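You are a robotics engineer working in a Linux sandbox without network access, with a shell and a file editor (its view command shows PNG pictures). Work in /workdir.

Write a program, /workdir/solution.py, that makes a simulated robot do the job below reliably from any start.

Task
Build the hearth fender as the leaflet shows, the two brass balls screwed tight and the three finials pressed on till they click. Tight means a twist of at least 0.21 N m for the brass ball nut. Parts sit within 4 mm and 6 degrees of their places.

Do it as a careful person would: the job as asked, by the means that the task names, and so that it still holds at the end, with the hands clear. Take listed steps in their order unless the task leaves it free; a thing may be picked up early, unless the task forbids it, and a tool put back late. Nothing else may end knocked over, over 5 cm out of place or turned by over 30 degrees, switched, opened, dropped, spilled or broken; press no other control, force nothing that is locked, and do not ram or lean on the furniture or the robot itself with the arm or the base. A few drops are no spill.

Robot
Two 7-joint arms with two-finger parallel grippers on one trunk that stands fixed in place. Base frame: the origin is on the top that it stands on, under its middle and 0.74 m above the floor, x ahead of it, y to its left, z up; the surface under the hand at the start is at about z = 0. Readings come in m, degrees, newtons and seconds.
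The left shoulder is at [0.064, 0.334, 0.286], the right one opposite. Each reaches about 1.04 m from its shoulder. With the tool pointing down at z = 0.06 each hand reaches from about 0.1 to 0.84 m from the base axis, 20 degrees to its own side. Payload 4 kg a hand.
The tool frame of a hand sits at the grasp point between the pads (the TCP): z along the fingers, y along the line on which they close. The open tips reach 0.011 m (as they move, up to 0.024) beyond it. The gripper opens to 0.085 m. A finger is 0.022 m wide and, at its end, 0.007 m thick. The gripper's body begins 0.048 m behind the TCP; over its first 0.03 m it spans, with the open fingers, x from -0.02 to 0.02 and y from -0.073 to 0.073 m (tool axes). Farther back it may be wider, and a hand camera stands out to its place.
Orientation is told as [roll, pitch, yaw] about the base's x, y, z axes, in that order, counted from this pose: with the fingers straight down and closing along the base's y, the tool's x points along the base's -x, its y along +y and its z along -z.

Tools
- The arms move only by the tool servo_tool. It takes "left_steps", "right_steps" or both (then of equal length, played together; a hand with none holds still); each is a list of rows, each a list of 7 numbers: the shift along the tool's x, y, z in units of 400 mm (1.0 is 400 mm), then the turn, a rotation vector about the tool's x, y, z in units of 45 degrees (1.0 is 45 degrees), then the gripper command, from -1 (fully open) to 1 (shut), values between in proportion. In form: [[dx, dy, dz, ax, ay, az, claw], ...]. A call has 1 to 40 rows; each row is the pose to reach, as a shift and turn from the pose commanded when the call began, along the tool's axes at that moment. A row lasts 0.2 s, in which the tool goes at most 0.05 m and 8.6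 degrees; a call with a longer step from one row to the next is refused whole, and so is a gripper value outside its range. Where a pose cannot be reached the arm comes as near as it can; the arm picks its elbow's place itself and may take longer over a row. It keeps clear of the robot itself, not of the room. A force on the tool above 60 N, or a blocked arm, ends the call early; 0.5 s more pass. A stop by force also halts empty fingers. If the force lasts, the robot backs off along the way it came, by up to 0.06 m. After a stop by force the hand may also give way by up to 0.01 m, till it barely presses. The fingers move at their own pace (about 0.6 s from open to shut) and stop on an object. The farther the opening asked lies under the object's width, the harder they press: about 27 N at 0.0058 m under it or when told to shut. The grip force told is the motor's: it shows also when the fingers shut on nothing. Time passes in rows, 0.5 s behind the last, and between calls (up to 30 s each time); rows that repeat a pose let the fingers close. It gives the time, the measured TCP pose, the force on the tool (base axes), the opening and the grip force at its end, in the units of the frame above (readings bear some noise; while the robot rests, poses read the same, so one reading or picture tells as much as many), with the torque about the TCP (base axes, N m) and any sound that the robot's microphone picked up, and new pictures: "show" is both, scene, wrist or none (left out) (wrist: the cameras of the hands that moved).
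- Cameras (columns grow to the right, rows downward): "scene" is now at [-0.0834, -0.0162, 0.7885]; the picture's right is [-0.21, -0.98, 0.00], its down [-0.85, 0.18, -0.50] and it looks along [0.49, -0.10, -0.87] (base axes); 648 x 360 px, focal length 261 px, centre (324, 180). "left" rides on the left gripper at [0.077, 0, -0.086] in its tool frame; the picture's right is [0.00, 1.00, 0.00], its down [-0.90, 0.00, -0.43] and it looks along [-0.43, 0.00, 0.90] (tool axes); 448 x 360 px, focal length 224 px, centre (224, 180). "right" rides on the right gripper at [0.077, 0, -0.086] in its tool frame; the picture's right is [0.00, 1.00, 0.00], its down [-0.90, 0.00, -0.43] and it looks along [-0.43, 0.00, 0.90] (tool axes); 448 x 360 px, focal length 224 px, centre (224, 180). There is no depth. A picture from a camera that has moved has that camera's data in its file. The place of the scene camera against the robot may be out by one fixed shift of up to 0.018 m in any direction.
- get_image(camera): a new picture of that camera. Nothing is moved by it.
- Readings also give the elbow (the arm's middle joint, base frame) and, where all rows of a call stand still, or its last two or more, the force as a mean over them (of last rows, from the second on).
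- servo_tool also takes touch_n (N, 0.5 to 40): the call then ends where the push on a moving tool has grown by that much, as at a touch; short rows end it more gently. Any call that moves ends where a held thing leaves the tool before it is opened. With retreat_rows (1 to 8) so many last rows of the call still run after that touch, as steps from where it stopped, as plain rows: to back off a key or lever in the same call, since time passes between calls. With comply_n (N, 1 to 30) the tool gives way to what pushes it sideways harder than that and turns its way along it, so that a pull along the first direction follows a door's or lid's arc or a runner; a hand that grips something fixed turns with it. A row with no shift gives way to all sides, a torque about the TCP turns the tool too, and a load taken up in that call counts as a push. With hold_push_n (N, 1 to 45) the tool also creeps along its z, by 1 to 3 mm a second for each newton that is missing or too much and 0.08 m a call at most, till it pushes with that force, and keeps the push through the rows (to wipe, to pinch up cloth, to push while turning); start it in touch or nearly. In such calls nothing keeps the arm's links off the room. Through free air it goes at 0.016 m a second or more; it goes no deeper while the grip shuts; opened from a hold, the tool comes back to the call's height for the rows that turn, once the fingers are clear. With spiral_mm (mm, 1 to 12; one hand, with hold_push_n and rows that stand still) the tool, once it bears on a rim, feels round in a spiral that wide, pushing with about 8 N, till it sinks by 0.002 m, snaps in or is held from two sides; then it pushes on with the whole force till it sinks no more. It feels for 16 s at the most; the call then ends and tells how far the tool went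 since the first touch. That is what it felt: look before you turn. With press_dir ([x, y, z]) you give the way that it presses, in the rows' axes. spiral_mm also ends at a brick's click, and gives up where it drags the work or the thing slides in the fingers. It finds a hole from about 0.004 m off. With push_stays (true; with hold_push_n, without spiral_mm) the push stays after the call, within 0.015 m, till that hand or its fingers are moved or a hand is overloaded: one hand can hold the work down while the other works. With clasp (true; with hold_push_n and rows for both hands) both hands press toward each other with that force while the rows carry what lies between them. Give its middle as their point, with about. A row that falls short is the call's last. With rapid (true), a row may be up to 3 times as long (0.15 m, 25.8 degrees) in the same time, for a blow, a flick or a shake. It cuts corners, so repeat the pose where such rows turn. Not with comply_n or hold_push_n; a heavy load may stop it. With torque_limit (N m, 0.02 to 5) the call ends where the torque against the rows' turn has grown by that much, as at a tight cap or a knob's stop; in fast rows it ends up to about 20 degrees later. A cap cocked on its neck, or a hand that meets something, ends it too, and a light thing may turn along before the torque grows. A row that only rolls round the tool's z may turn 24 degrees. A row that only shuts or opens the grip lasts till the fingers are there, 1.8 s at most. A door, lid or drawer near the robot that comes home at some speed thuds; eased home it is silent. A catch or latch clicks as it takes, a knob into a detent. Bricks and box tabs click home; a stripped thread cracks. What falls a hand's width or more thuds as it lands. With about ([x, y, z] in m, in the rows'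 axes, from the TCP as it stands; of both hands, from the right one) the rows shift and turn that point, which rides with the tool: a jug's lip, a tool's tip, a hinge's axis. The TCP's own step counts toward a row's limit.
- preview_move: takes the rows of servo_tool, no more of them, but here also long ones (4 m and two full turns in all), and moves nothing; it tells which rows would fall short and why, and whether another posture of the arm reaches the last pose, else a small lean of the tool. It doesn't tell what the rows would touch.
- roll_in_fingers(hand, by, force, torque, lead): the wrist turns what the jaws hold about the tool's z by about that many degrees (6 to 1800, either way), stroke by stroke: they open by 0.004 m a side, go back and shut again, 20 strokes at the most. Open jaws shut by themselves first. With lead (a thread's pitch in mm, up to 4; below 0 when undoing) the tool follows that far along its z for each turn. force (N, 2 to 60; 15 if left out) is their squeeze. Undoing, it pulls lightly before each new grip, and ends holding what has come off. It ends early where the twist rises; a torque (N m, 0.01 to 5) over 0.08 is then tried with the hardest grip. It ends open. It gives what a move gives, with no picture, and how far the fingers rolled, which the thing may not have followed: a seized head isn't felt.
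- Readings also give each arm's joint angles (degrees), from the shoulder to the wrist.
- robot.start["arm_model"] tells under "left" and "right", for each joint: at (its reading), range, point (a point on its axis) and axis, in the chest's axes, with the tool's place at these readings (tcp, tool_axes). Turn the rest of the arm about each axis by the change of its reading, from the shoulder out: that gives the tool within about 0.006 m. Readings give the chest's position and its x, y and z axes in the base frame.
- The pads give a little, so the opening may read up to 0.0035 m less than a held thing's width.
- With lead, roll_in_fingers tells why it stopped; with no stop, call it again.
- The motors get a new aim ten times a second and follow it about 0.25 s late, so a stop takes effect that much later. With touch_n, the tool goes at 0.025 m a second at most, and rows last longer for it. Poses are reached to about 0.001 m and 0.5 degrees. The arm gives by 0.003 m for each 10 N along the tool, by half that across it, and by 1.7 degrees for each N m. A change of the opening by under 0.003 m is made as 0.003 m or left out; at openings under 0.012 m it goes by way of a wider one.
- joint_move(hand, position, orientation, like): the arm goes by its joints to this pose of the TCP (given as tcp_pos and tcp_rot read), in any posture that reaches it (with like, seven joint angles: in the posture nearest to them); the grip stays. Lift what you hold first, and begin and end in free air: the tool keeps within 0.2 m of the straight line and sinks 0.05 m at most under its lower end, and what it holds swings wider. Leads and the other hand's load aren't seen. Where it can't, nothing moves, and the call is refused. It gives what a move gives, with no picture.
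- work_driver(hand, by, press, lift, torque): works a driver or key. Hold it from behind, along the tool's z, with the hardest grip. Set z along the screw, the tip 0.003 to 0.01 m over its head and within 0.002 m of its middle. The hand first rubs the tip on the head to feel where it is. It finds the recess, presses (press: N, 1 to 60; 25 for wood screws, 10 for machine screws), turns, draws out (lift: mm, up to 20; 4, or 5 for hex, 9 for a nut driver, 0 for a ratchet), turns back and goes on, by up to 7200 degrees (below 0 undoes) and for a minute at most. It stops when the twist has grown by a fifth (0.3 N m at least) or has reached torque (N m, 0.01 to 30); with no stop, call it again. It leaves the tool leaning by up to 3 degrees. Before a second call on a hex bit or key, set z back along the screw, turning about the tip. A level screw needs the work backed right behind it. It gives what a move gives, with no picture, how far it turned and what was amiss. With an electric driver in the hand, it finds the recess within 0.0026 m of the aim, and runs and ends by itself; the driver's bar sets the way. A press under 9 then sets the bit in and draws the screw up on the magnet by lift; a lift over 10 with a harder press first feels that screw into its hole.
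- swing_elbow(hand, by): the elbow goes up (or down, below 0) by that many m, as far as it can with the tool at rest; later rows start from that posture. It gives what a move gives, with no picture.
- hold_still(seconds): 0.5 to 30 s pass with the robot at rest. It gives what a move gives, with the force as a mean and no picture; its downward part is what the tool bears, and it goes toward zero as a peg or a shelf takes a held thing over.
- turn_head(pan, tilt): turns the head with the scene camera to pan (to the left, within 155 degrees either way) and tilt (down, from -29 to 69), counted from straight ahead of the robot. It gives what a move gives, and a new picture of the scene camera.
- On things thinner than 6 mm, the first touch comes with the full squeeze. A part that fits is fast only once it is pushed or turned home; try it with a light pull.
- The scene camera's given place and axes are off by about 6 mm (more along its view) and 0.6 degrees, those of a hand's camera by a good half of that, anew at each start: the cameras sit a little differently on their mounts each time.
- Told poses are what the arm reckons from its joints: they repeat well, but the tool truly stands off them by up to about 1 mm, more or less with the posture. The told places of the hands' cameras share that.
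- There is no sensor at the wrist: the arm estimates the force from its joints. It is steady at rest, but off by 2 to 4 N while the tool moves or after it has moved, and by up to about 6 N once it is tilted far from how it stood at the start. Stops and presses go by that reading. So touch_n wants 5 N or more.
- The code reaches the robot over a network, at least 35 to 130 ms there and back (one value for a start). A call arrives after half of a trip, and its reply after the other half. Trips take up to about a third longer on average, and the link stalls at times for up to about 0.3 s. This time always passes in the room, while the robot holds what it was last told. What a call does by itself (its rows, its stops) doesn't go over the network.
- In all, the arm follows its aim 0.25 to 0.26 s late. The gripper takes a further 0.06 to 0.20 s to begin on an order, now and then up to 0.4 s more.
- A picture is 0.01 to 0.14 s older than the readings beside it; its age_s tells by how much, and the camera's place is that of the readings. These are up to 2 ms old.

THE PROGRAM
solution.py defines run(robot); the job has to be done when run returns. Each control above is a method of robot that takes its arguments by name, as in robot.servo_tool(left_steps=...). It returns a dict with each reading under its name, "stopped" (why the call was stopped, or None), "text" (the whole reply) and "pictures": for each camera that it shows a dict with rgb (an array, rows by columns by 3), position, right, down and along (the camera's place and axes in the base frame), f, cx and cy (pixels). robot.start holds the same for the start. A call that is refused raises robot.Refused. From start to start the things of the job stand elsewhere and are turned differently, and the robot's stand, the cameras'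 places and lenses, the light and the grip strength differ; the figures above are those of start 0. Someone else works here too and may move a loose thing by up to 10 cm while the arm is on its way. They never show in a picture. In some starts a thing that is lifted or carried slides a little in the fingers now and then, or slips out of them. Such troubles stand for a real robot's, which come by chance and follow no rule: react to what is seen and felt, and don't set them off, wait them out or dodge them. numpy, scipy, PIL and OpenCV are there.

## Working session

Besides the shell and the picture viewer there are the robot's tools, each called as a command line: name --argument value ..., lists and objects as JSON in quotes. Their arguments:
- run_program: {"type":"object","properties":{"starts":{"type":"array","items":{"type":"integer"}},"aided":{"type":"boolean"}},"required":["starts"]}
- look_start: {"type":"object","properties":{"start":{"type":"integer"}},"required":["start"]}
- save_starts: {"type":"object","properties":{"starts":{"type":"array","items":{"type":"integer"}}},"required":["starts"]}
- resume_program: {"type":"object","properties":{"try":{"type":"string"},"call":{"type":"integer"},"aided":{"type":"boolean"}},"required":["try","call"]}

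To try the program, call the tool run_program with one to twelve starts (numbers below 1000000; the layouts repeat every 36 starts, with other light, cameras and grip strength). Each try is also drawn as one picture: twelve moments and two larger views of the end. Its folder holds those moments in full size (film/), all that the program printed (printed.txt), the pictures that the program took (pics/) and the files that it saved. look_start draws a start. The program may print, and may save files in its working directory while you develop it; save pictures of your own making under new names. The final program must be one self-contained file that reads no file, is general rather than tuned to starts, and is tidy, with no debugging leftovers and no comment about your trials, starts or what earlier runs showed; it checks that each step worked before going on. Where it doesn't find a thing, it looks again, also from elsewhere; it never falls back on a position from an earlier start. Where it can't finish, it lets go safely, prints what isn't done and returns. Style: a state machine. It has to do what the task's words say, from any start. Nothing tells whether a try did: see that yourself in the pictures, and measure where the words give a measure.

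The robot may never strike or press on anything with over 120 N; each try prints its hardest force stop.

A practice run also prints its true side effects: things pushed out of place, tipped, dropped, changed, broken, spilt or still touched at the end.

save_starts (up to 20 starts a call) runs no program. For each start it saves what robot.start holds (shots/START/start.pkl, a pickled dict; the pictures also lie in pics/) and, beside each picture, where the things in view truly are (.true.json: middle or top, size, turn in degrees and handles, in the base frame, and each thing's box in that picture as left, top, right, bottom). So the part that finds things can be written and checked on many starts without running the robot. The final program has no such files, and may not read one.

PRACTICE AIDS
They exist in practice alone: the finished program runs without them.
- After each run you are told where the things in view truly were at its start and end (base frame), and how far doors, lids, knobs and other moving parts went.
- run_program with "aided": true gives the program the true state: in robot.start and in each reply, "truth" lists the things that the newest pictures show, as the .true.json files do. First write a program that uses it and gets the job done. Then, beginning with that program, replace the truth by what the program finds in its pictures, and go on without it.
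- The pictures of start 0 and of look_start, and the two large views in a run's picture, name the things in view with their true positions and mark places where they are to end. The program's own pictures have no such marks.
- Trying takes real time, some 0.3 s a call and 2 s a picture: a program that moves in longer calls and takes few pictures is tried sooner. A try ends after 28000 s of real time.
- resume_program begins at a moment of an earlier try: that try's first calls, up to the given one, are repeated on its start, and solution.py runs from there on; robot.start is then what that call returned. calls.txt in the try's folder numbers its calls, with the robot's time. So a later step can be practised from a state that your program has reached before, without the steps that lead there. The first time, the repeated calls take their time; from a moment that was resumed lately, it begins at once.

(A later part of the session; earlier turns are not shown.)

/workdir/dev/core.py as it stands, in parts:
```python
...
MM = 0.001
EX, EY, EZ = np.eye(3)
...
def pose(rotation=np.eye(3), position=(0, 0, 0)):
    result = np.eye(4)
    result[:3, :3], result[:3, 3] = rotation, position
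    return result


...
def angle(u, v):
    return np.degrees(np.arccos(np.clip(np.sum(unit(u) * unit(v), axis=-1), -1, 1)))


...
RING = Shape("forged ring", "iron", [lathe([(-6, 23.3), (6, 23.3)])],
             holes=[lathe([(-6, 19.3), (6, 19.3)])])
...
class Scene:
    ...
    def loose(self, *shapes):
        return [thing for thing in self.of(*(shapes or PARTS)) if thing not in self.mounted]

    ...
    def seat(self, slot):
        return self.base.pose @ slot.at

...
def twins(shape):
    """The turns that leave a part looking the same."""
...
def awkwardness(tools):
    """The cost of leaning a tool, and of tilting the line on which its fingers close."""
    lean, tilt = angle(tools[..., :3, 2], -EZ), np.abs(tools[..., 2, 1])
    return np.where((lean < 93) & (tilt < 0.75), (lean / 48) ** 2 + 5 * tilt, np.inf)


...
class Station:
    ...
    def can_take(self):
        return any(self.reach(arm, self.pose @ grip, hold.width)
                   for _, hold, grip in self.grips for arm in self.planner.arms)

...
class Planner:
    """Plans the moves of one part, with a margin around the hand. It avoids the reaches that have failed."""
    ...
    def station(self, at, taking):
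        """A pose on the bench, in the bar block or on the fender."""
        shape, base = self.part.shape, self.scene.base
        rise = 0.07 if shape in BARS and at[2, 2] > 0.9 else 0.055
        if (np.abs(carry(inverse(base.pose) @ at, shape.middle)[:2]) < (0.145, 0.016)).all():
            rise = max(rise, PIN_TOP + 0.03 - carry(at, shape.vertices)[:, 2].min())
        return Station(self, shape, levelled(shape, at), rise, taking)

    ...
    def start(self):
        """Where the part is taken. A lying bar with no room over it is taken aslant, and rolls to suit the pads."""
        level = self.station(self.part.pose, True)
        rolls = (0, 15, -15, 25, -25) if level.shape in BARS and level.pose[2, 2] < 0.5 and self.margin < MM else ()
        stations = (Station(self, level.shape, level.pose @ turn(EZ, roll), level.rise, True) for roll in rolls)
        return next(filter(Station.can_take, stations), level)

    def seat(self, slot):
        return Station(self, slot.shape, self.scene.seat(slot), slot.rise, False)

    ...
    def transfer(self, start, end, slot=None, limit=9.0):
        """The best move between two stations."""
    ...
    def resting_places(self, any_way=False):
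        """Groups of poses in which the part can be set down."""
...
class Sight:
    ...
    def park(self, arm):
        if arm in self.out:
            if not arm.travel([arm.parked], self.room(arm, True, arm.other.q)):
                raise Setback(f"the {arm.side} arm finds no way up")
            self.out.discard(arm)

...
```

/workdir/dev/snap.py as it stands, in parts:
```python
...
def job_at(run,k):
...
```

```bash
cd /workdir && cat src/g_sight.py && cat src/d_scene.py
```

```text
# ----------------------------------------------------------------------------- looking

SKYLINE = Thing(Shape("all that may stand on the bench", None, [box((-1000, 1500), (-1500, 1500), (0, 265))]), np.eye(4))
SURVEY_HEIGHT, NEAR = 0.44, 0.25


class Sight:
    """Takes the cameras where they are needed, and keeps the scene up to date by their pictures."""

    def __init__(self, link, arms):
        self.link, self.arms, self.scene = link, arms, None
        self.out, self.sweeps, self.calibrated = set(arms), 0, False

    def room(self, arm, high, other_posture=None):
        """An arm that is above all things and is to end there stays above them; any other minds each of them."""
        above = Room(arm, [SKYLINE], self.scene, other_posture)
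        is_above = min(above.around(group, [arm.tool])[0] for group in arm.spheres()) > 0
        if high and (is_above or not (self.scene and self.scene.things)):
            return above
        return Room(arm, self.scene.things, self.scene, other_posture)

    def park(self, arm):
        if arm in self.out:
            if not arm.travel([arm.parked], self.room(arm, True, arm.other.q)):
                raise Setback(f"the {arm.side} arm finds no way up")
            self.out.discard(arm)

    def go(self, arm, postures, high=False):
        """Move one arm, with the other one parked. Tells whether there was a way."""
        self.park(arm.other)
        self.out.add(arm)
        return arm.travel(postures, self.room(arm, high))

    def picture(self, arm):
        data = self.link.ask("get_image", camera=arm.side)["pictures"][arm.side]
        robot = arm.in_own_picture() + arm.other.body(arm.other.q) + [Thing(MAST, np.eye(4))]
        return Picture(data, arm.camera, robot, self.scene.bench)

    def find_bench(self):
        camera, pictures = Camera(), []
        robot = [Thing(MAST, np.eye(4))] + [part for arm in self.arms for part in arm.body(arm.q)]
        for pan in (-35, 25):
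            pictures.append(Picture(self.link.call("turn_head", pan=pan, tilt=58)["pictures"]["scene"], camera, robot))
            camera.learn(pictures[-1])
        self.scene = Scene(Bench(pictures))

    def views(self, arms, target, count, distance=NEAR, high=False, taken=(), across=None, dip=65):
        """Pictures of a point from different sides, or from above all things; the arm that is out goes first."""
        things, pictures = [SKYLINE] if high else self.scene.things, []
        for _ in range(count):
            poses = [picture.pose for picture in (*taken, *pictures)]
            options = [(cost + 2 * (arm not in self.out), k, arm, q) for arm in arms for k, (cost, q) in enumerate(
                viewpoints(arm, Room(arm, things, self.scene), target, distance, poses, high, across, dip))]
            for _, _, arm, q in sorted(options, key=lambda option: option[0])[:6]:
                arm.set_fingers(FULL_GAP)
                if self.go(arm, [q], high):
                    pictures.append(self.picture(arm))
                    break
        return pictures

    def sweep(self):
        """Pictures of all of the bench that is in reach; each sweep takes them from other places."""
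        bench, pictures = self.scene.bench, []
        offset = 0.618 * self.sweeps % 1
        rows = np.linspace(bench.low[1] + 0.2, bench.high[1] - 0.2, 3) + 0.1 * ((offset + 0.5) % 1 - 0.5)
        columns = np.arange(bench.low[0] + 0.15 - 0.12 * offset, bench.high[0] - 0.05, 0.25)
        points = [np.array([u, v]) @ bench.axes for k, u in enumerate(columns) for v in rows[::(-1) ** k]]
        points = [p for p in points if p[0] > -0.02 and np.hypot(p[0] - 0.1, p[1] * 1.15) < 0.93]
        self.sweeps += 1
        for arm in sorted(self.arms, key=lambda arm: arm not in self.out):
            for point in (p for p in points if (p[1] > 0) == (arm.side == "left")):
                for picture in self.views([arm], point, 1, SURVEY_HEIGHT, high=True):
                    arm.camera.learn(picture)
                    pictures.append(picture)
        return pictures

    def calibrate(self, pictures, near):
        """Learn how the hands' cameras sit, from views of the base."""
        base, chosen = self.scene.base, []
        for arm in sorted(self.arms, key=lambda arm: arm not in self.out):
            views = best_views(base, [p for p in pictures if p.camera is arm.camera], 4)
            views = [p for p in views if p.shows(p.project(carry(base.pose, BASE.vertices))).mean() > 0.7]
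            fresh = (self.views([arm], base.middle, 4) if near
                     else self.views([arm], base.middle, 2 - len(views), SURVEY_HEIGHT, True, views))
            for picture in fresh:
                arm.camera.learn(picture)
            pictures += fresh
            chosen += views + fresh
        adjust([base], chosen, ON_BENCH, (5 if near else 12) * MM, self.scene.without(base),
               cameras=[arm.camera for arm in self.arms])
        for picture in pictures:
            picture.develop()
        self.scene.put_fender(base.pose)
        self.calibrated = near

    def look_at_rack(self, pictures):
        """Add views across the block while a bar is still to be set, and see which bars stand in it."""
        scene = self.scene
        for rack in scene.of(RACK) if scene.loose(*BARS) or any(map(scene.missing, BARS)) else ():
            pictures += self.views(self.arms, rack.middle + 0.08 * EZ, 2, 0.33, high=True, across=rack.pose[:3, 1])
            scene.read_rack(pictures)

    def survey(self):
        """Look over the whole bench, and closer at all that is in doubt."""
        scene, pictures = self.scene, self.sweep()
        if scene.of(BASE):
            self.find_fender(pictures)
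            scene.review(pictures)
        else:
            scene.search([BASE], pictures)
            if not scene.of(BASE):
                return
            self.calibrate(pictures, near=False)
        scene.search(FIXTURES, pictures)
        if scene.of(LEAFLET):
            scene.bench.keep_wall_behind(max(scene.of(LEAFLET), key=lambda leaflet: leaflet.score))
        self.look_at_rack(pictures)
        if not self.calibrated:
            if self.sweeps < 2 and not (scene.of(LEAFLET) and scene.loose(*BARS)):
                return      # the hands go no lower till the tall things are known
            scene.clutter = Clutter(pictures, scene.things)
            self.calibrate(pictures, near=True)
            scene.review(pictures)
            scene.read_rack(pictures)
        if scene.mounted:
            scene.search_slots(pictures)
        scene.search([*FIXTURES, *PARTS], pictures)
        scene.clutter = Clutter(pictures, scene.things)
        inspected = []
        for _ in range(3):
            fresh = [part for part in scene.loose() if part not in inspected and scene.in_doubt(part)]
            if inspected and not fresh:
                break
            for part in fresh:
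                pictures += self.views(self.arms, part.middle, 3 if part.shape in BARS else 2)
            scene.review(pictures)
            scene.search(PARTS, pictures)
            inspected += fresh + [scene.base]
        self.make_do(pictures)
        scene.clutter = Clutter(pictures, scene.things)

    def make_do(self, pictures):
        """Where the part that comes next is nowhere plain to see, settle on the likeliest one after a closer look."""
        scene, shape = self.scene, self.scene.next_slots[0].shape
        for _ in range(2):
            if not scene.loose(shape):
                scene.search([shape], pictures, least=SURE / 3)
                for part in scene.loose(shape):
                    views = self.views(self.arms, part.middle, 3)
                    pictures += views
                    if examine(part, views, scene.things) < SURE / 2:
                        scene.things.remove(part)
                        scene.phantoms.append(part)

    def look_around(self, place):
        """Bring the scene up to date around a place."""
        scene, place = self.scene, place * (1, 1, 0)
        at_fender = scene.base.shape.distance(carry(inverse(scene.base.pose), place[None] + 0.03 * EZ))[0] < 0.06
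        pictures = self.views(self.arms, place + (0.1 if at_fender else 0.02) * EZ, 3, 0.33)
        if not pictures:
            return
        self.find_fender(pictures)
        scene.review(pictures)
        scene.search([RACK, RING_BLOCK], pictures, place - 0.25, place + 0.25)
        if any(np.linalg.norm(rack.middle - place) < 0.22 for rack in scene.of(RACK)):
            self.look_at_rack(pictures)
        if at_fender:
            scene.search_slots(pictures)
            self.check_rings(pictures)
        scene.search(PARTS, pictures, place - 0.25, place + 0.25)
        scene.clutter.carve(pictures)
        scene.clutter.leave_out(scene.things)

    def check_rings(self, pictures):
        """Give up the rings that have fallen out, and with them the brass rail, as long as no nut holds that."""
        scene = self.scene
        for slot in () if any(part.shape is NUT for part in scene.mounted) else scene.slots:
            if (slot.shape is RING and slot.part and likeness(slot.part, pictures, scene.things)[0] < 0.4
                    and not self.check_slot(slot)):
                next(slot for slot in scene.slots if slot.shape is BRASS).part = None

    def find_fender(self, pictures):
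        """Follow the base if it has been moved."""
        scene = self.scene
        base, before = scene.base, scene.base.pose
        views = best_views(base, pictures, 4)
        if agreement(base, views, scene.things)[1] < 0.7:
            return
        if examine(base, views, scene.things) < SURE:
            others = scene.without(base, *scene.mounted)
            field = Field("iron", pictures, others, scene.bench, base.middle - 0.2, base.middle + 0.2)
            found = max([base] + discover(BASE, 1, field, pictures, others, scene.doubt, 0), key=lambda t: t.score)
            base.pose = found.pose if found.score > SURE / 2 else before
        scene.put_fender(base.pose @ turn(EZ, 180 * (base.pose[:3, 0] @ before[:3, 0] < 0)))

    def check_slot(self, slot):
        """Look at a slot from several sides, and give up its part if that does not sit in it."""
        scene, part = self.scene, slot.part
        pictures = self.views(self.arms, part.middle, 3)
        if pictures:
            self.find_fender(pictures)
        if not pictures or scene.sits(slot, pictures):
            return True
        slot.part, part.shape = None, kind_of(part, pictures, scene.without(part))
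        if examine(part, pictures, scene.things) < SURE / 2:
            scene.things.remove(part)
        return False

    def watch_part(self, part, picture):
        """Fit a part that is about to be taken. Tells whether it, or the block that it stands in, is still there."""
        scene = self.scene
        racks = scene.of(RACK) if scene.stands_in_rack(part) else []
        for thing in (part, *racks):
            fit, others = Thing(thing.shape, thing.pose), scene.without(thing)
            play = freedom(4, 4, 0.3, 0.4, 0.4, 2) if racks else freedom(8, 8, 0.3, 0.2, 0.2, 8)
            adjust([fit], [picture], play, 4 * MM, others)
            if (np.linalg.norm(fit.middle - thing.middle) < (4 if racks else 6.5) * MM
                    and apart(fit.pose, thing.pose)[1] < 7 and likeness(fit, [picture], others)[0] > 0.5):
                part.pose = fit.pose if thing is part else part.pose
                return True
        return False

    def step_aside(self, arm):
        """Shift the hand to where its camera sees the part in the fingers against the bare bench."""
        scene, load, room = self.scene, arm.load, Room(arm, self.scene.things, self.scene)
        alike = Obstacles([thing for thing in scene.things if thing.shape.tone == load.shape.tone])
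        corners, options = carry(load.pose, scattered(load.shape.vertices, 30)), []
        for distance, azimuth in [(0, 0), *itertools.product((0.05, 0.1), range(0, 360, 45))]:
            tool = shift(*distance * heading(azimuth)) @ arm.tool
            eye = carry(tool, CAMERA_MOUNT[:3, 3])
            rays = carry(tool, corners) - eye
            ground = eye + rays * eye[2] / np.maximum(-rays[:, 2:], 1e-3)
            blind = alike.hides(eye, ground, 0.012).any(0) | ~scene.bench.contains(ground)
            blind |= scene.clutter.clearance(ground[:, None], 0.0) < 0.015
            options.append((blind.mean() + 1.5 * distance, len(options), tool))
        for _, k, tool in sorted(options):
            way = line(arm.tool, tool, 0.02)
            q, reached = arm.chain.follow(arm.q[None], tool)
            if k == 0 or (room.around(np.vstack(arm.spheres()), way).min() > 0.01 and reached[0]
                          and arm.link_clearance(q, room)[0] > 0.012 and arm.can_glide(tool)):
                return k and arm.glide(tool, rest=1)

    def watch_load(self, arm):
        """Fit the pose of the part in the fingers, which may have slid."""
        self.step_aside(arm)
        self.fit_load(arm, self.picture(arm))

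    def fit_load(self, arm, picture):
        held, tool = arm.held, arm.tool
        adjust([held], [picture], freedom(0.3, 0.6, 0.3, 0.4, 0.2, 0.5), 2 * MM, self.scene.things, tool)
        arm.load.pose = inverse(tool) @ held.pose
        if held.shape is CHANNEL:
            arm.load.pose[1, 3] = 0     # the pads centre it; it hides the fender, which would show the camera's error

    def watch_fender(self, arm, picture, guides):
        """Fit the fender by the parts that guide the one in the fingers. Tells whether it is still there."""
        scene = self.scene
        base, start, others = scene.base.pose, guides[0].pose, scene.without(*guides) + [arm.held]
        adjust(guides, [picture], freedom(3, 3, 0.3, 0.2, 0.2, 1.5), 3 * MM, others)
        scene.put_fender(guides[0].pose @ inverse(start) @ base if support(guides, picture, others) > 0.35 else base)
        others = scene.without(scene.base) + [arm.held]
        sums = [pixel_sums(Thing(shape, scene.base.pose), picture, others) for shape in (BASE, FEET)]
        return all(pixels < 150 or filled > 0.55 * pixels for filled, pixels, _, _ in sums)
# ----------------------------------------------------------------------------- the fender and the scene

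PIN_TOP = SOCKET_FLOOR + BAR_LENGTH
CHANNEL_SEAT, BRASS_SEAT = SOCKET_FLOOR + COLLAR, SOCKET_FLOOR + SHOULDER


class Slot:
    """The place of one part in the fender."""

    def __init__(self, step, shape, x, z, lowest=0.0):
        self.step, self.shape, self.part = step, shape, None
        self.at = shift(x * MM, 0, z) @ turn(EX, 90 * (shape is RING))
        self.entry = (BASE_TOP if shape in BARS else PIN_TOP) - z + lowest     # over its seat, it meets the fender here
        self.rise = PIN_TOP - z + lowest + 0.03                                # and is well clear of all of it here


def fender_slots():
    """The steps of the leaflet."""
    top = BRASS_SEAT + RAIL_THICKNESS
    return ([Slot(2, POST, x, SOCKET_FLOOR) for x in (-120, 120)]
            + [Slot(3, KNUCKLED if x == 0 else TWISTED, x, SOCKET_FLOOR) for x in (0, -60, 60)]
            + [Slot(4, CHANNEL, 0, CHANNEL_SEAT)]
            + [Slot(5, RING, x, CHANNEL_SEAT + RAIL_THICKNESS + RING_RADIUS, RING_RADIUS) for x in (-30, 30, -90, 90)]
            + [Slot(6, BRASS, 0, BRASS_SEAT)]
            + [Slot(7, NUT, x, top) for x in (-120, 120)]
            + [Slot(8, FINIAL, x, top) for x in (0, -60, 60)])


class Scene:
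    """What is known to be where. A part in the fingers is not among its things."""

    def __init__(self, bench):
        self.bench, self.things, self.clutter = bench, [], Clutter()
        self.slots, self.phantoms = fender_slots(), []

    def of(self, *shapes):
        return [thing for thing in self.things if thing.shape in shapes]

    def without(self, *things):
        return [thing for thing in self.things if thing not in things]

    @property
    def base(self):
        return self.of(BASE)[0]

    @property
    def mounted(self):
        return [slot.part for slot in self.slots if slot.part]

    @property
    def next_slots(self):
        """The open slots of the leaflet's first unfinished step."""
        open_slots = [slot for slot in self.slots if slot.part is None]
        return [slot for slot in open_slots if slot.step == open_slots[0].step]

    def loose(self, *shapes):
        return [thing for thing in self.of(*(shapes or PARTS)) if thing not in self.mounted]

    def missing(self, shape):
        return {**FIXTURES, **PARTS}[shape] - len(self.of(shape))

    def seat(self, slot):
        return self.base.pose @ slot.at

    def is_on(self, part, slot):
        """Whether a part has been left on its way down into a slot."""
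        seated = Thing(slot.shape, self.seat(slot))
        way = part.middle - seated.middle
        return (part.shape is slot.shape and np.hypot(*way[:2]) < 7 * MM and way[2] > -5 * MM
                and min(apart(seated.pose @ twin, part.pose)[1] for twin in twins(part.shape)) < 12)

    def put_fender(self, at):
        """Set the base flat on the bench at this pose, with all that is built on it."""
        self.base.pose = aimed(EZ, at[:3, 0], at[:3, 3] * (1, 1, 0))
        for slot in self.slots:
            if slot.part:
                slot.part.pose = self.seat(slot)

    def mount(self, slot, part):
        slot.part, part.pose = part, self.seat(slot)
        self.things.append(part)

    def doubt(self, thing):
        """Another job's hardware lies beyond the bar block; the bench's edge or a close look may speak against a thing."""
        doubt = 0.4 * sum(p.shape is thing.shape and np.linalg.norm(p.middle - thing.middle) < 0.012
                          for p in self.phantoms)
        doubt += 0.3 * (not self.bench.contains(thing.middle, 0.04))
        doubt += 0.3 * (thing.shape in PARTS and np.hypot(*thing.middle[:2]) > 1.0)
        if thing.shape in ROUND and self.of(RACK):
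            way = (self.of(RACK)[0].middle - self.base.middle) * (1, 1, 0)
            doubt += 0.25 * ((thing.middle - self.base.middle) @ way > way @ way)
        return doubt

    def search(self, shapes, pictures, low=(-0.15, -0.95), high=(1.15, 0.9), least=SURE):
        """Add what the pictures show of the missing things of these shapes."""
        for shape in shapes:
            if self.missing(shape):
                field = Field(shape.tone, pictures, self.things, self.bench, low, high)
                self.things += discover(shape, self.missing(shape), field, pictures, self.things, self.doubt,
                                        least if shape in PARTS else SURE / 2)

    def search_slots(self, pictures):
        """Add the missing parts that have been left in or over their slots."""
        for slot in self.next_slots:
            if self.missing(slot.shape):
                trials = [Thing(slot.shape, shift(z=z) @ self.seat(slot)) for z in np.arange(0, slot.entry + 0.01, 0.008)]
                views = best_views(trials[0], pictures, 4)
                part = max(trials, key=lambda trial: np.subtract(*likeness(trial, views, self.things)))
                if examine(part, views, self.things) > SURE and not overlaps(part, self.loose()):
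                    self.things.append(part)

    def read_rack(self, pictures):
        """Tell anew which bars stand in the block, if the pictures show that."""
        for rack in self.of(RACK):
            views = side_views(rack, pictures)
            if views:
                self.things = [thing for thing in self.things if not self.stands_in_rack(thing)]
                self.things += bars_in_rack(rack, {kind: self.missing(kind) for kind in BARS}, views, self.things)

    def stands_in_rack(self, thing):
        return thing.shape in BARS and thing.pose[2, 2] > 0.95 and any(
            rack.shape.distance(carry(inverse(rack.pose), thing.pose[None, :3, 3]))[0] < 0 for rack in self.of(RACK))

    def in_doubt(self, part):
        """Whether a part is poorly seen, lies on something or lies among unknown things."""
        if self.stands_in_rack(part):
            return False
        spheres = part.shape.spheres
        crowded = self.clutter.clearance(carry(part.pose[None], spheres[:, :3]), spheres[:, 3])[0] < 0.02
        return crowded or part.score < (0.6 if part.shape in RAILS else 0.85) or nearest_rest(part)[1] > MM

    def sits(self, slot, pictures):
        """Whether the pictures show a slot's part in its place."""
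        trial, others = Thing(slot.shape, self.seat(slot)), self.without(slot.part)
        adjust([trial], pictures, freedom(2, 2, 2, 3, 3, 4 if slot.shape is RING else 1), 2.5 * MM, others)
        return (np.linalg.norm(trial.middle - slot.part.middle) < 4.5 * MM
                and angle(trial.pose[:3, 2], slot.part.pose[:3, 2]) < 6
                and likeness(trial, pictures, others)[0] > 0.5 and kind_of(trial, pictures, others) is slot.shape)

    def review(self, pictures):
        """Fit the known things anew where the pictures show them well, and forget those that are gone."""
        standing = [thing for thing in self.things if self.stands_in_rack(thing)]
        for thing in self.without(self.base, *self.mounted, *standing):
            views, before = best_views(thing, pictures, 4), thing.pose
            if agreement(thing, views, self.things)[1] < 1.2:
                continue
            riders = standing if thing.shape is RACK else []
            if examine(thing, views, self.things) < (SURE if thing.shape in PARTS else SURE / 2):
                self.things = self.without(thing, *riders)
                self.phantoms += [thing] * (thing.shape in PARTS and thing.score < SURE / 2)
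            for bar in riders:
                bar.pose = thing.pose @ inverse(before) @ bar.pose
```

```bash
cd /workdir && cat src/e_arm.py && cat /tmp/w/fk.py /tmp/w/pl.py dev/fake.py dev/x_rec.py dev/rec.py; ls runs shots | head -80
```

```text
# ----------------------------------------------------------------------------- arms

TOOL_DOWN = np.diag([-1.0, 1.0, -1.0])
CAMERA_MOUNT = pose(np.column_stack([EY, unit((-0.9027, 0, -0.4302)), unit((-0.4302, 0, 0.9027))]),
                    (0.077, 0, -0.086))
HOVERING = np.radians([0, -6, 0, 58, 0, 110, 0])
LINK_RADIUS, ELBOW_RADIUS = 0.058, 0.068
ROBOT_MARGIN, WIDE, NARROW = 0.02, 0.038, 0.018


class Room:
    """What a moving arm has to keep clear of; the other arm counts as parked unless its posture is given."""

    def __init__(self, arm, things, scene=None, other_posture=None):
        self.things, self.scene = Obstacles([*things, *(scene.bench.walls if scene else ())]), scene
        other = arm.other.body(arm.other.parked if other_posture is None else other_posture)
        self.body = Obstacles([Thing(MAST, np.eye(4)), Thing(HEAD, np.eye(4))] + other)
        self.column = Obstacles(arm.body(arm.q)[:1])

    def clearance(self, centres, radii, own_column=True):
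        free = np.minimum(self.things.clearance(centres, radii), (centres[..., 2] - radii).min(1) + 3 * MM)
        for body in (self.body, self.column)[:1 + own_column]:
            free = np.minimum(free, body.clearance(centres, radii, 0.04 + ROBOT_MARGIN) - ROBOT_MARGIN)
        return np.minimum(free, self.scene.clutter.clearance(centres, radii)) if self.scene else free

    def screens(self, eye, point):
        return (any(solids.hides(eye, point[None]).any() for solids in (self.things, self.body, self.column))
                or self.scene.clutter.clearance(np.linspace(point, eye, 20)[None], 0.008)[0] < 0)

    def around(self, spheres, poses):
        return self.clearance(carry(np.array(poses), spheres[:, :3]), spheres[:, 3])


class Arm:
    """One arm: its readings, its plans in joint space and its moves."""

    def __init__(self, link, side):
        self.link, self.side, self.other = link, side, None
        start = link.reply
        self.chain = Chain(start["arm_model"][side],
                           pose(np.array(start["chest axes"]).T, start["chest position"]))
        upright = np.radians([[0, -20, swing, 60, 0, 60, 0] for swing in (-12, 12)])
        self.parked = upright[np.abs(self.chain.forward(upright)[0][:, 1, 3]).argmin()]     # leaning inward
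        self.camera = Camera()
        self.opening = FULL_GAP
        self.load = None            # the thing in the fingers, with its pose in the tool frame

    def reading(self, name):
        return np.array(self.link.reply[f"{self.side}_{name}"], float)

    @property
    def tool(self):
        turned = Rotation.from_euler("xyz", self.reading("tcp_rot"), degrees=True).as_matrix()
        return pose(turned @ TOOL_DOWN, self.reading("tcp_pos"))

    @property
    def q(self):
        return np.radians(self.reading("joint angles"))

    @property
    def gap(self):
        return float(np.clip(self.reading("finger_gap"), 0, FULL_GAP))

    @property
    def held(self):
        return Thing(self.load.shape, self.tool @ self.load.pose)

    def body(self, q):
        """Column, upper arm, forearm and hand in a posture."""
        tools, points, _ = self.chain.forward(q[None])
        shoulder, elbow, wrist = points[0, [1, 3, 5]] / MM
        links = [strut(self.chain.shoulder / MM * (1, 1, 0), self.chain.shoulder / MM + 50 * EZ, 50)]
        links += [strut(a - 45 * unit(b - a), b + 45 * unit(b - a), LINK_RADIUS / MM)
                  for a, b in ((shoulder, elbow), (elbow, wrist))]
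        return ([Thing(Shape("link", None, [link]), np.eye(4)) for link in links]
                + [Thing(hand_shape(round(FULL_GAP / MM)), tools[0])])

    def in_own_picture(self):
        solids = hand_shape(round(self.gap / MM)).solids
        return self.body(self.q)[:3] + [Thing(Shape("fingers", None, solids[:2] + solids[6:]), self.tool)]

    # ---- planning

    def link_clearance(self, q, room):
        """The free room around upper arm and forearm, and between upper arm and hand."""
        tools, points, _ = self.chain.forward(q)
        shoulder, elbow, wrist = (points[:, j, None] for j in (1, 3, 5))
        shares = np.linspace(0, 1, 7)[:, None]
        upper, fore = shoulder + shares * (elbow - shoulder), elbow + shares * (wrist - elbow)
        radii = np.where(np.arange(11) == 4, ELBOW_RADIUS, LINK_RADIUS)
        free = room.clearance(np.hstack([upper[:, 2:], fore[:, 1:]]), radii, own_column=False)
        hand = carry(tools, [(0, 0, -0.2), (0.05, 0, -0.15), (0.05, 0, -0.09), (0, 0, -0.06)])
        folded = np.linalg.norm(hand[:, :, None] - upper[:, None], axis=-1).min((1, 2)) - 0.125
        return np.minimum(free, folded)

    def postures_along(self, poses, room):
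        """Postures at the first pose from which the arm follows all of them, the best first; and its cost."""
        first = self.chain.postures(poses[0])
        q = first = first[first[:, 5] > 0]
        cost = np.zeros(len(q))
        for target in poses:
            if not len(q):
                break
            moved, reached = self.chain.follow(q, target, 3)
            slack, free = np.degrees(self.chain.slack(moved)), self.link_clearance(moved, room)
            good = reached & (slack > 4) & (free > 0.012) & (np.abs(moved - q).max(1) < 0.6)
            strain = np.maximum(0, 1 - slack / 20) + np.maximum(0, 1 - free / 0.04)
            first, q, cost = first[good], moved[good], np.maximum(cost, strain)[good]
        if not len(q):
            return q, np.inf
        elbow = self.chain.forward(q)[1][:, 3] - self.chain.shoulder
        cost = cost + 2.5 * (0.42 - elbow[:, 2]) + 0.25 * np.abs(first[:, [2, 4]]).sum(1)
        cost = cost + 0.1 * np.abs(first - self.q).max(1)
        return first[np.argsort(cost)], cost.min()

    def spheres(self):
        """The hand and its load, each as spheres in the tool frame."""
        groups = [hand_shape(round(self.gap / MM)).spheres]
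        if self.load:
            load = self.load.shape.spheres
            groups.append(np.column_stack([carry(self.load.pose, load[:, :3]), load[:, 3]]))
        return groups

    def route(self, goal, room, margin):
        """Postures on the way to the goal, with free straight moves in joint space between them."""
        groups = self.spheres()
        margins = np.array([0.55 * margin, margin, max(margin, 0.028)][:1 + len(groups)])

        def clearance(q):
            poses = self.chain.forward(q)[0]
            return np.column_stack([self.link_clearance(q, room), *(room.around(group, poses) for group in groups)])

        nodes = [self.q, goal, HOVERING, (self.q + goal) / 2]
        for q in (nodes[0], nodes[1], nodes[3]):
            tool = self.chain.forward(q[None])[0][0]
            inward = unit((self.chain.shoulder - tool[:3, 3]) * (1, 1, 0))
            for rise, pull in ((0.07, 0), (0.15, 0), (0.26, 0), (0.08, 0.08), (0.2, 0.15), (0.12, -0.12)):
                raised, reached = self.chain.follow(q[None], shift(*(rise * EZ + pull * inward)) @ tool, 7)
                if reached[0] and self.chain.slack(raised)[0] > 0.03:
                    nodes.append(raised[0])
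        for swing in (-0.7, 0.7):
            nodes += [np.array([swing, *HOVERING[1:6], roll]) for roll in (self.q[6], goal[6])]
        for q in (nodes[0], nodes[1], nodes[3]):
            nodes += [np.array([q[0], lean, 0, 0.9, *q[4:]]) for lean in (0, 0.3)]
        nodes = np.array(nodes)
        tools, free = self.chain.forward(nodes)[0], clearance(nodes)

        def is_free(a, b):
            span = np.abs(nodes[b] - nodes[a]).max()
            length = max(span * 0.35, np.linalg.norm(tools[b, :3, 3] - tools[a, :3, 3]))
            shares = np.linspace(0, 1, int(length / 0.02) + 3)[1:-1, None]
            widening = 5 * margins * length
            need = np.minimum(free[a] + widening * shares, free[b] + widening * (1 - shares))
            need, way = np.minimum(need - MM, margins), nodes[a] + shares * (nodes[b] - nodes[a])
            return all((clearance(way[k::3]) >= need[k::3]).all() for k in range(min(3, len(way))))

        usable = [k for k in range(1, len(nodes)) if k == 1 or (free[k] > margins).all()]
        effort = np.abs(nodes[:, None] - nodes).max(-1) + 0.3
        queue, done = [(0.0, 0.0, (0,))], set()
        while queue:
            _, spent, way = heapq.heappop(queue)
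            last = way[-1]
            if last in done or (len(way) > 1 and not is_free(way[-2], last)):
                continue
            if last == 1:
                return nodes[list(way[1:])]
            done.add(last)
            for k in usable:
                total = spent + effort[last, k]
                heapq.heappush(queue, (total + (k != 1) * effort[k, 1], total, way + (k,)))
        return None

    # ---- moving

    def travel(self, postures, room):
        """Go to one of these postures, in short legs where it is narrow. Tells whether there was a way."""
        for goal, (margin, leg) in itertools.product(postures[:8], ((WIDE, 75), (NARROW, 22))):
            way = self.route(goal, room, margin)
            if way is not None and all(self.jump(q, leg) for q in way):
                return True
        return False

    def jump(self, goal, leg, halvings=5):
        """Move by the joints, at most so many degrees at a time, so that the robot takes the straight way."""
        span = np.degrees(np.abs(goal - self.q))
        if span.max() < 0.3:
            return True
        if span[:6].max() < leg:
            tool = self.chain.forward(goal[None])[0][0]
            angles = Rotation.from_matrix(tool[:3, :3] @ TOOL_DOWN).as_euler("xyz", degrees=True)
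            with contextlib.suppress(self.link.refused):
                reply = self.link.call("joint_move", hand=self.side, position=tool[:3, 3].tolist(),
                                       orientation=angles.tolist(), like=np.degrees(goal).tolist())
                if reply["stopped"]:
                    raise Setback(f"the {self.side} arm was stopped on its way: {reply['stopped']}")
                return apart(self.tool, tool)[0] < 0.01
        return (halvings > 0 and span.max() > 10
                and self.jump((self.q + goal) / 2, leg, halvings - 1) and self.jump(goal, leg, halvings - 1))

    def rows(self, poses):
        here, claw = inverse(self.tool), float(np.clip(1 - 2 * self.opening / FULL_GAP, -1, 1))
        steps = [here @ target for target in poses]
        return {self.side + "_steps": [[*(s[:3, 3] / 0.4).tolist(), *(rotvec(s[:3, :3]) / (np.pi / 4)).tolist(), claw]
                                       for s in steps]}

    def play(self, poses, **options):
        return self.link.call("servo_tool", **self.rows(poses), **options)

    def glide(self, target, step=0.02, rest=0, **options):
        """Move the tool on a straight line and stay there for some rows. Tells whether nothing stopped it."""
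        poses = line(self.tool, target, step) + [target] * rest
        return not any(self.play(poses[k:k + 40], **options)["stopped"] for k in range(0, len(poses), 40))

    def rub(self, force, shifts, **options):
        """Push straight down with a force, and shift the tool sideways by each of some vectors meanwhile."""
        here = self.tool
        self.play([shift(*way[:2]) @ here for way in shifts], hold_push_n=force, press_dir=(-here[2, :3]).tolist(), **options)

    def press(self, force, rows=5, **options):
        self.rub(force, np.zeros((rows, 3)), **options)

    def ease(self):
        """Take back a push, which would drive the hand down once the fingers open."""
        if self.reading("contact_force")[2] > 7:
            self.press(3, 3)

    def can_glide(self, *targets):
        """Whether the robot itself finds these poses in reach, one after the other."""
        reply = self.link.ask("preview_move", **self.rows(targets))
        return "fall short" not in reply["text"]

    def set_fingers(self, opening):
        self.opening = float(np.clip(opening, 0, FULL_GAP))
        if abs(self.gap - self.opening) > 2 * MM:
            self.play([self.tool] * 2)


class Link:
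    """The robot's controls, with the newest readings and what was heard."""

    def __init__(self, robot):
        self.robot, self.refused, self.reply = robot, robot.Refused, robot.start
        self.sounds = ""

    def ask(self, control, **arguments):
        return getattr(self.robot, control)(**arguments)

    def call(self, control, **arguments):
        self.reply = self.ask(control, **arguments)
        self.sounds += " ".join(row for row in self.reply["text"].splitlines() if row.startswith("heard"))
        return self.reply
import sys; sys.path[:0]=['/workdir/dev']
from snap import *
# run the state machine on the fake robot, with sight stubbed
job=job_at(sys.argv[1],0); S=Sight
S.picture=lambda s,a:type('P',(),dict(pose=a.tool@CAMERA_MOUNT))()
S.fit_load=lambda *a:None; S.watch_fender=lambda *a:True; Scene.sits=lambda *a:True; S.look_around=lambda *a:None
import core; core.adjust=lambda *a,**k:None; core.likeness=lambda *a:(1,0); core.examine=lambda *a:1; core.orient=lambda *a:1
fk=job.link.robot; st=fk.servo_tool
def servo(**k):
    r=st(**k); m=job.move
    if m:
        r[m.arm.side+'_finger_gap']=max(r[m.arm.side+'_finger_gap'],m.hold.width)
        if k.get('touch_n') and m.arm.load and job.put:
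            job.link.reply=r; h=job.height()-(RESTS_AT.get(m.part.shape,0) if m.slot else 0)
            if h<0: r[m.arm.side+'_tcp_pos'][2]-=h
        if k.get('hold_push_n'): r['text']='heard: snap'
    return r
fk.servo_tool=servo
def roll(**k):
    fk.state[k['hand']+'_tcp_pos'][2]-=0.0075; return dict(fk.state,text='torque asked')
fk.roll_in_fingers=roll
job.sight.park(job.arms[0]); job.sight.park(job.arms[1])
job.begin=job.choose; job.run(); print(fk.calls,fk.state['time'])
import sys; sys.path[:0]=['/workdir/dev']
from snap import *
import time
np.set_printoptions(precision=3,suppress=True)
job=job_at(sys.argv[1],int(sys.argv[2])); sc=job.scene
for t in sc.things: print(t.shape.name,t.middle,t.pose[:3,2])
for a in job.arms: job.sight.park(a)
for margin in MARGINS:
    t=time.time(); m=next(job.moves([s for s in sc.slots if s.step==3][:1],margin),None)
    print(margin,m and (m.part.shape.name,m.arm.side,m.slot and sc.slots.index(m.slot),m.goal[:3,3],m.cost,m.pick.opening,m.grip[:3,3]),'%.0fs'%(time.time()-t))
"""Kinematic stand-in for the robot, for testing planners offline."""
import pickle,numpy as np
import core
from core import *
class Fake:
    class Refused(Exception): pass
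    def __init__(s,n):
        s.start=pickle.load(open(f'/workdir/shots/{n%36}/start.pkl','rb')); s.state=dict(s.start); s.state['stopped']=None; s.state['text']=''
        ch=pose(np.array(s.start["chest axes"]).T, s.start["chest position"])
        s.ch={k:Chain(s.start['arm_model'][k],ch) for k in('left','right')}; s.calls=0
    def put(s,side,q):
        t=s.ch[side].forward(q[None])[0][0]; s.state=dict(s.state)
        s.state[side+'_joint angles']=np.degrees(q).tolist(); s.state[side+'_tcp_pos']=t[:3,3].tolist()
        s.state[side+'_tcp_rot']=Rotation.from_matrix(t[:3,:3]@TOOL_DOWN).as_euler('xyz',degrees=True).tolist()
    def joint_move(s,hand,position,orientation,like):
        q=np.radians(like); s.state['time']+=1+np.abs(np.degrees(q)-s.state[hand+'_joint angles']).max()/30; s.put(hand,q); s.calls+=1; return s.state
    def servo_tool(s,left_steps=None,right_steps=None,**k):
        for side,rows in(('left',left_steps),('right',right_steps)):
            if not rows: continue
            q=np.radians(s.state[side+'_joint angles'])[None]; t0=s.ch[side].forward(q)[0][0]
            for r in rows:
                t=t0@pose(Rotation.from_rotvec(np.array(r[3:6])*np.pi/4).as_matrix(),np.array(r[:3])*0.4)
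                q,ok=s.ch[side].follow(q,t)
            s.put(side,q[0]); s.state[side+'_finger_gap']=max(0.012,(1-rows[-1][6])/2*FULL_GAP); s.state['time']+=0.5+0.2*len(rows)
        s.calls+=1; return s.state
    def roll_in_fingers(s,**k): return dict(s.state,text="twist")
    def turn_head(s,**k): return s.state
    def preview_move(s,**k): return dict(text='every row is in reach')
    def get_image(s,camera): return dict(pictures={camera:None})
def run(robot):
    import sys; sys.path.insert(0,'/workdir/dev')
    import rec
    rec.wrap(globals(),robot,limit=5400,setbacks=14)
"""Development wrapper: records every call, logs states and fits, saves overlays."""
import pickle,time,os,sys,traceback,gzip,json
import numpy as np, cv2
def wrap(G,robot,**opt):
    log=open('log.txt','w'); rec=open('rec.pkl','wb'); n=[0]; t0=time.time()
    def L(*a): print(*a,file=log,flush=True)
    def r3(v,k=4): return np.round(np.asarray(v,float),k).tolist()
    if opt.get('before'):
        for k,c,a,r in opt['before']: pickle.dump((c,a,r) if k else r,rec); n[0]=k
    else: pickle.dump(robot.start,rec)
    G['LOG']=L
    Link=G['Link']; ask=Link.ask; state={}
    def ask2(self,control,**k):
        n[0]+=1
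        try: r=ask(self,control,**k)
        except self.refused as e:
            L('  #%d'%n[0],control,'REFUSED',str(e)[:200]); pickle.dump((control,k,str(e)),rec); raise
        pickle.dump((control,k,dict(r)),rec); rec.flush()
        if r.get('truth'): state['truth']=r['truth']
        side=k.get('hand') or k.get('camera') or ('left' if 'left_steps' in k else 'right')
        ex=' / '.join(l for l in r['text'].split('\n') if not l.startswith(('left','right','time','chest','head','picture')))
        ex=ex.replace('the force on the tool changed by as much as was asked','TOUCH').replace("; the commanded pose now lies on the row's line, as far along as the tool got",'')[:200]
        if control=='get_image': L('  #%d pic'%n[0],side)
        elif side+'_tcp_pos' in r and control!='turn_head':
            L('  #%d'%n[0],control[:5],side[0],'t%.0f'%r['time'],r[side+'_tcp_pos'],r[side+'_tcp_rot'],'F',r[side+'_contact_force'],'g',r[side+'_finger_gap'],{a:b for a,b in k.items() if a in('touch_n','hold_push_n','spiral_mm')} or '',ex)
        elif 'fall short' in r['text']: L('  #%d'%n[0],control,ex)
        return r
    Link.ask=ask2
    Pic=G['Picture']; init=Pic.__init__
    def init2(self,*a,**k): init(self,*a,**k); self.n=n[0]
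    Pic.__init__=init2
    os.makedirs('ov',exist_ok=True); cv2.setNumThreads(1); G['print']=lambda *a:L('PRINT',*a)
    import tempfile,functools
    def spill(a):
        m=np.memmap(tempfile.TemporaryFile(dir='/tmp'),a.dtype,'w+',shape=a.shape); m[:]=a; return np.asarray(m)
    def spill_all(d):
        m=spill(np.stack(list(d.values()))); return dict(zip(d,m))
    for nm,how in(('colour',spill),('tones',spill_all)):
        prop=functools.cached_property(lambda self,f=getattr(Pic,nm).func,how=how:how(f(self))); prop.__set_name__(Pic,nm); setattr(Pic,nm,prop)
    def overlay(tag,p,things,others):
        im=cv2.resize(np.uint8(255*(p.rgb/255)**0.7),None,fx=2,fy=2,interpolation=cv2.INTER_CUBIC)
        for t in things:
            o=G['Outline'](t,p,G['Obstacles']([x for x in (*things,*others) if x is not t]))
            for (u,v),k in zip((p.project(G['carry'](t.pose,o.points))+0.5)*2-0.5,o.outer):
                cv2.circle(im,(int(u*4),int(v*4)),2,(255,0,0) if k else (0,255,0),-1,shift=2)
        cv2.imwrite('ov/%04d_%s.jpg'%(p.n,tag),im[:,:,::-1])
    def terr(t):
        c=[np.array(x['centre']) for x in state.get('truth',[]) if t.shape.name in x['name']]
        return '' if not c else 'err '+str(r3(min((t.middle-x for x in c),key=np.linalg.norm)*1000,1))
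    def desc(t): return '%s %s z%s %.2f'%(t.shape.name,r3(t.middle,3),r3(t.pose[:3,2],2),t.score)
    def delta(a,b): d=G['inverse'](a)@b; return '%s %s'%(r3(d[:3,3]*1000,1),r3(np.degrees(G['rotvec'](d[:3,:3])),1))
    Job,Sight,Scene=G['Job'],G['Sight'],G['Scene']
    def snapshot(job,name):
        s=job.scene
        if s and s.things:
            pickle.dump(dict(n=n[0],name=name,things=[(t.shape.name,t.pose,t.score) for t in s.things],slots=[s.things.index(x.part) if x.part else None for x in s.slots],
                clutter=np.float32(s.clutter.points),bench=(s.bench.axes,s.bench.low,s.bench.high,len(s.bench.walls)),cams={a.side:(a.camera.error,a.camera.bench_colour()) for a in job.arms},out=[a.side for a in job.sight.out]),gzip.open('snap_%04d.pkl'%n[0],'wb',1))
    for name in 'begin survey choose study approach grip lift bring put_aside align insert thread withdraw screw unscrew click set_down release verify recover look_again'.split():
        def make(name,f):
            def g(self):
                L('==',name,'cpu %.0f real %.0f'%(time.process_time(),time.time()-t0))
                state['job']=self
                if time.time()-t0>opt.get('limit',2400) or state.get('setbacks',0)>opt.get('setbacks',8): raise TimeoutError('dev limit')
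                if name=='choose':
                    snapshot(self,name)
                    if opt.get('stop') and opt['stop'](self): return None
                if name=='approach': planned=self.move.part.pose
                looked=bool(self.suspects)
                try: r=f(self)
                except G['Setback'] as e: L('!! SETBACK',e); state['setbacks']=state.get('setbacks',0)+1; raise
                finally:
                    if name=='approach' and 'pic' in state:
                        t=self.move.part; p=state.pop('pic'); overlay('pre',p,[t],self.scene.things)
                        L('  pre',desc(t),'support',r3(G['support']([t],p,self.scene.things),2),'like',r3(G['likeness'](t,[p],self.scene.things),2),'moved',delta(planned,t.pose),terr(t),r3(list(G['kind_evidence'](t,[p],self.scene.without(t,*self.scene.of(G['RACK']))).values()),2) if t.shape in G['BARS'] else '')
                if (name=='survey' or name=='look_again' and looked) and self.scene:
                    for t in self.scene.without(*self.scene.mounted): L('   ',desc(t))
                    L('    clutter',len(self.scene.clutter.points),'cams',[delta(np.eye(4),a.camera.error) for a in self.arms])
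                if name=='choose' and r==self.approach:
                    m=self.move; L('  move',desc(m.part),m.arm.side,'to',('slot %d'%self.scene.slots.index(m.slot)) if m.slot else r3(m.goal[:3,3],3),'cost %.1f'%m.cost,'grip',r3(m.grip[:3,3],3),'lean %.0f'%G['angle'](m.pick.poses[1][:3,2],[0,0,-1]),'open',m.pick.opening)
                    state.pop('pic',None)
                if name=='bring' and self.put: L('  put lean %.0f cost %.1f'%(G['angle'](self.put.poses[1][:3,2],[0,0,-1]),self.put.cost))
                if name in('insert','click','screw') and self.move.arm.load: L('  height %.1f'%(self.height()*1000))
                return r
            return g
        if hasattr(Job,name): setattr(Job,name,make(name,getattr(Job,name)))
    def patch(cls,name):
        def deco(g):
            f=getattr(cls,name); setattr(cls,name,lambda self,*a,**k:g(f,self,*a,**k))
        return deco
    @patch(Sight,'picture')
    def _(f,self,*a,**k): state['pic']=p=f(self,*a,**k); return p
    def true_off(arm):
        h=arm.held; c=[x for x in state.get('truth',[]) if h.shape.name in x['name']]
        if not c: return None,None
        x=min(c,key=lambda x:np.linalg.norm(h.middle-x['centre']))
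        if np.linalg.norm(h.middle-x['centre'])>0.06: return None,None
        return arm.tool[:3,:3].T@(x['centre']-h.middle),x
    def note(arm,tag):
        e,x=true_off(arm)
        if e is not None: L('  TRUE',tag,arm.load.shape.name,'in tool',r3(e*1000,1),'tilt',x['tilt'],'believed %.0f'%G['angle'](arm.held.pose[:3,2],[0,0,1]),'gap',arm.gap)
        return e
    def keep(kind,arm,p,**more):
        s=state['job'].scene
        pickle.dump(dict(kind=kind,n=p.n,side=arm.side,tool=arm.tool,gap=arm.gap,load=arm.load and (arm.load.shape.name,arm.load.pose),truth=state.get('truth'),
            things=[(t.shape.name,t.pose) for t in s.things],slots=[s.things.index(x.part) if x.part else None for x in s.slots],q=[a.q for a in state['job'].arms],
            error=arm.camera.error,colour=arm.camera.bench_colour(),**more),cases); cases.flush()
    cases=open('cases.pkl','wb')
    @patch(Sight,'fit_load')
    def _(f,self,arm,p):
        keep('load',arm,p); e=note(arm,'side')
        if opt.get('true_load') and e is not None and np.hypot(e[0],e[2])>0.004:
            L('  AID: load corrected'); sh=arm.load.shape; mid=G['carry'](arm.load.pose,sh.middle); ax=arm.load.pose[:3,2]
            across=np.cross([0,1,0],ax); lever=mid@ax
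            if sh in G['BARS'] and abs(lever)>0.02: arm.load.pose=G['shift'](*ax*(e@ax))@G['turn']([0,1,0],np.degrees(e@across/lever))@arm.load.pose
            else: arm.load.pose=G['shift'](e[0],0,e[2])@arm.load.pose
        a=arm.load.pose; s=f(self,arm,p); h=arm.held; overlay('load',p,[h],self.scene.things)
        L('  load','mid',r3((G['carry'](arm.load.pose,h.shape.middle)-G['carry'](a,h.shape.middle))*1000,1),'rot',r3(np.degrees(G['rotvec'](arm.load.pose[:3,:3]@a[:3,:3].T)),1),terr(h)); return s
    if opt.get('true_load'):
        for nm in('lift','release','screw','click'):
            def make2(nm,f):
                def g(self):
                    arm=self.move.arm; keep('before '+nm,arm,self.sight.picture(arm)); note(arm,'before '+nm); r=f(self)
                    if nm=='lift': keep('lifted',arm,self.sight.picture(arm)); note(arm,'lifted')
                    return r
                return g
            setattr(Job,nm,make2(nm,getattr(Job,nm)))
    @patch(Sight,'watch_fender')
    def _(f,self,arm,p,guides):
        keep('fender',arm,p); note(arm,'over'); a=self.scene.base.pose; s=f(self,arm,p,guides); others=self.scene.without(*guides)+[arm.held]; overlay('fender',p,guides+[arm.held],others)
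        L('  fender',s,r3(G['support'](guides,p,others),2),delta(a,self.scene.base.pose),terr(self.scene.base)); return s
    @patch(Scene,'sits')
    def _(f,self,slot,pics):
        s=f(self,slot,pics); overlay('sits',pics[-1],[slot.part],self.things); keep('sits',state['job'].arms[0],pics[0],pics=[p.n for p in pics],slot=self.slots.index(slot),errors=[a.camera.error for a in state['job'].arms],colours=[a.camera.bench_colour() for a in state['job'].arms])
        L('  sits',self.slots.index(slot),s,r3(G['likeness'](slot.part,pics,self.things),2),terr(slot.part)); return s
    try: opt.get('make',Job)(robot).run()
    except TimeoutError: L('DEV LIMIT'); print('dev limit')
    except Exception:
        L(traceback.format_exc()); print(traceback.format_exc()[-400:])
    import resource
    s=state['job'].scene; print('placed',sum(x.part is not None for x in s.slots) if s else 0,'setbacks',state.get('setbacks',0),end=' ')
    print('cpu %.0f real %.0f calls %d mem %d'%(time.process_time(),time.time()-t0,n[0],resource.getrusage(0).ru_maxrss/1024))
runs:
003_start17
004_start0
005_start4
006_start3
006_start8
007_start34
008_start0
008_start13
008_start5
009_start17
009_start19
009_start21
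009_start23
009_start26
009_start28
009_start29
009_start30
009_start32
009_start33
009_start6
009_start9
010_start0
011_start0
012_start0
013_start0
014_start0
015_start0
015_start1
015_start10
015_start11
015_start12
015_start2
015_start3
015_start4
015_start7
015_start8
016_start41
016_start42
016_start45
016_start49
016_start53
016_start57
016_start59
016_start64
016_start65
016_start66
016_start68
016_start69
017_start101
017_start105
017_start72
017_start74
017_start76
017_start79
017_start81
017_start83
017_start86
017_start88
017_start93
017_start95
018_start68
019_start68

shots:
0
1
10
11
12
13
14
15
16
17
18
19
2
20
21
```

```bash
cd /workdir && cat dev/snap.py; ls runs/016_start64 | head -50; cat > /tmp/w/ring.py <<'EOF'
import sys; sys.path[:0]=['/workdir/dev']
from snap import *
import time
np.set_printoptions(precision=3,suppress=True)
job=job_at(sys.argv[1],int(sys.argv[2])); sc=job.scene
for t in sc.things: print(t.shape.name,t.middle,t.pose[:3,2])
for a in job.arms: job.sight.park(a)
slot=[s for s in sc.slots if s.shape is RING][0]
for part in sc.loose(RING):
    if abs(part.pose[2,2])<0.5: continue
    p=Planner(sc,job.arms,part,[],3*MM)
    print('can take',p.start.can_take(),len(p.start.grips))
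    print(sorted({(round(h.width*1000),round(angle(h.frame[:3,2],-EZ))) for c,h,g in p.start.grips}))
    for places in p.resting_places():
        print(len(places))
        for at in places[:3]:
            st=p.station(at,False); 
            second=p.transfer(p.station(at,True),p.seat(slot),slot)
            first=p.transfer(p.start,st,None,16)
            print(at[:3,3],at[:3,2],second and second.cost,first and first.cost, min(c+awkwardness(st.pose@twins(RING)@g).min() for c,h,g in p.start.grips))
        break
EOF
python3 /tmp/w/ring.py 016_start64 0
```

```text
"""A Job on the fake robot, restored from a snapshot."""
import os; os.environ['OPENBLAS_NUM_THREADS']='1'
import sys; sys.path[:0]=['/workdir/dev']
from recs import *
from fake import Fake
def job_at(run,k):
    R=Run(run,upto=12); s=R.snap(k); n=int(R.dir.split('start')[-1])
    job=Job(Fake(n)); scene=job.sight.scene=Scene(R.bench)
    scene.things=[Thing(SH[a],p) for a,p,_ in s['things']]
    for slot,i in zip(scene.slots,s['slots']): slot.part=None if i is None else scene.things[i]
    scene.clutter.keep(np.float64(s['clutter'])); job.sight.calibrated=True
    if scene.of(LEAFLET): scene.bench.keep_wall_behind(scene.of(LEAFLET)[0])
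    return job
calls.txt
cases.pkl
film
film.png
log.txt
ov
printed.txt
rec.pkl
snap_0075.pkl
snap_0094.pkl
snap_0125.pkl
snap_0156.pkl
snap_0185.pkl
snap_0218.pkl
snap_0240.pkl
snap_0258.pkl
snap_0290.pkl
snap_0322.pkl
snap_0351.pkl
snap_0381.pkl
snap_0409.pkl
snap_0440.pkl
snap_0465.pkl
snap_0502.pkl
snap_0531.pkl
snap_0565.pkl
snap_0593.pkl
snap_0616.pkl
snap_0657.pkl
snap_0673.pkl
snap_0705.pkl
snap_0736.pkl
snap_0768.pkl
snap_0798.pkl
snap_0812.pkl
snap_0860.pkl
snap_0887.pkl
snap_0913.pkl
snap_0940.pkl
snap_0966.pkl
snap_0994.pkl
solution.py
fender base [0.321 0.059 0.023] [0. 0. 1.]
leaflet [ 0.644 -0.034  0.132] [-0. -0.  1.]
bar block [0.27  0.354 0.02 ] [-0. -0.  1.]
ring block [ 0.259 -0.228  0.008] [ 0. -0.  1.]
collared post [0.271 0.352 0.106] [-0.006  0.009  1.   ]
collared post [0.288 0.397 0.106] [ 0.002 -0.001  1.   ]
twisted bar [0.256 0.306 0.107] [0.011 0.006 1.   ]
twisted bar [0.302 0.443 0.107] [-0.009  0.011  1.   ]
channel rail [0.163 0.015 0.006] [0. 0. 1.]
brass rail [0.463 0.125 0.004] [-0. -0.  1.]
knuckled bar [0.469 0.396 0.013] [ 0.497 -0.863 -0.091]
brass ball nut [ 0.476 -0.13   0.015] [-0.209  0.916  0.342]
brass ball nut [ 0.375 -0.236  0.017] [-0.  0.  1.]
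forged ring [ 0.508 -0.307  0.023] [-0.458  0.889  0.   ]
forged ring [ 0.363 -0.381  0.023] [-0.394  0.919  0.   ]
forged ring [ 0.317 -0.312  0.023] [-0.877 -0.481 -0.   ]
forged ring [0.426 0.008 0.006] [-0.  0.  1.]
bud finial [ 0.439 -0.255  0.012] [-0.826  0.564  0.017]
bud finial [ 0.145 -0.197  0.012] [0.027 0.999 0.017]
bud finial [ 0.394 -0.159  0.012] [0.586 0.81  0.017]
can take True 120
[(47, 0), (47, 90)]
12
[0.4   0.05  0.023] [1. 0. 0.] 0.5001407994137314 None 4.515573191756012
[0.4   0.05  0.023] [0.866 0.5   0.   ] 0.524305892685519 None 4.515573191756012
[0.4   0.05  0.023] [0.5   0.866 0.   ] 0.576669961777135 None 4.515573191756012
```

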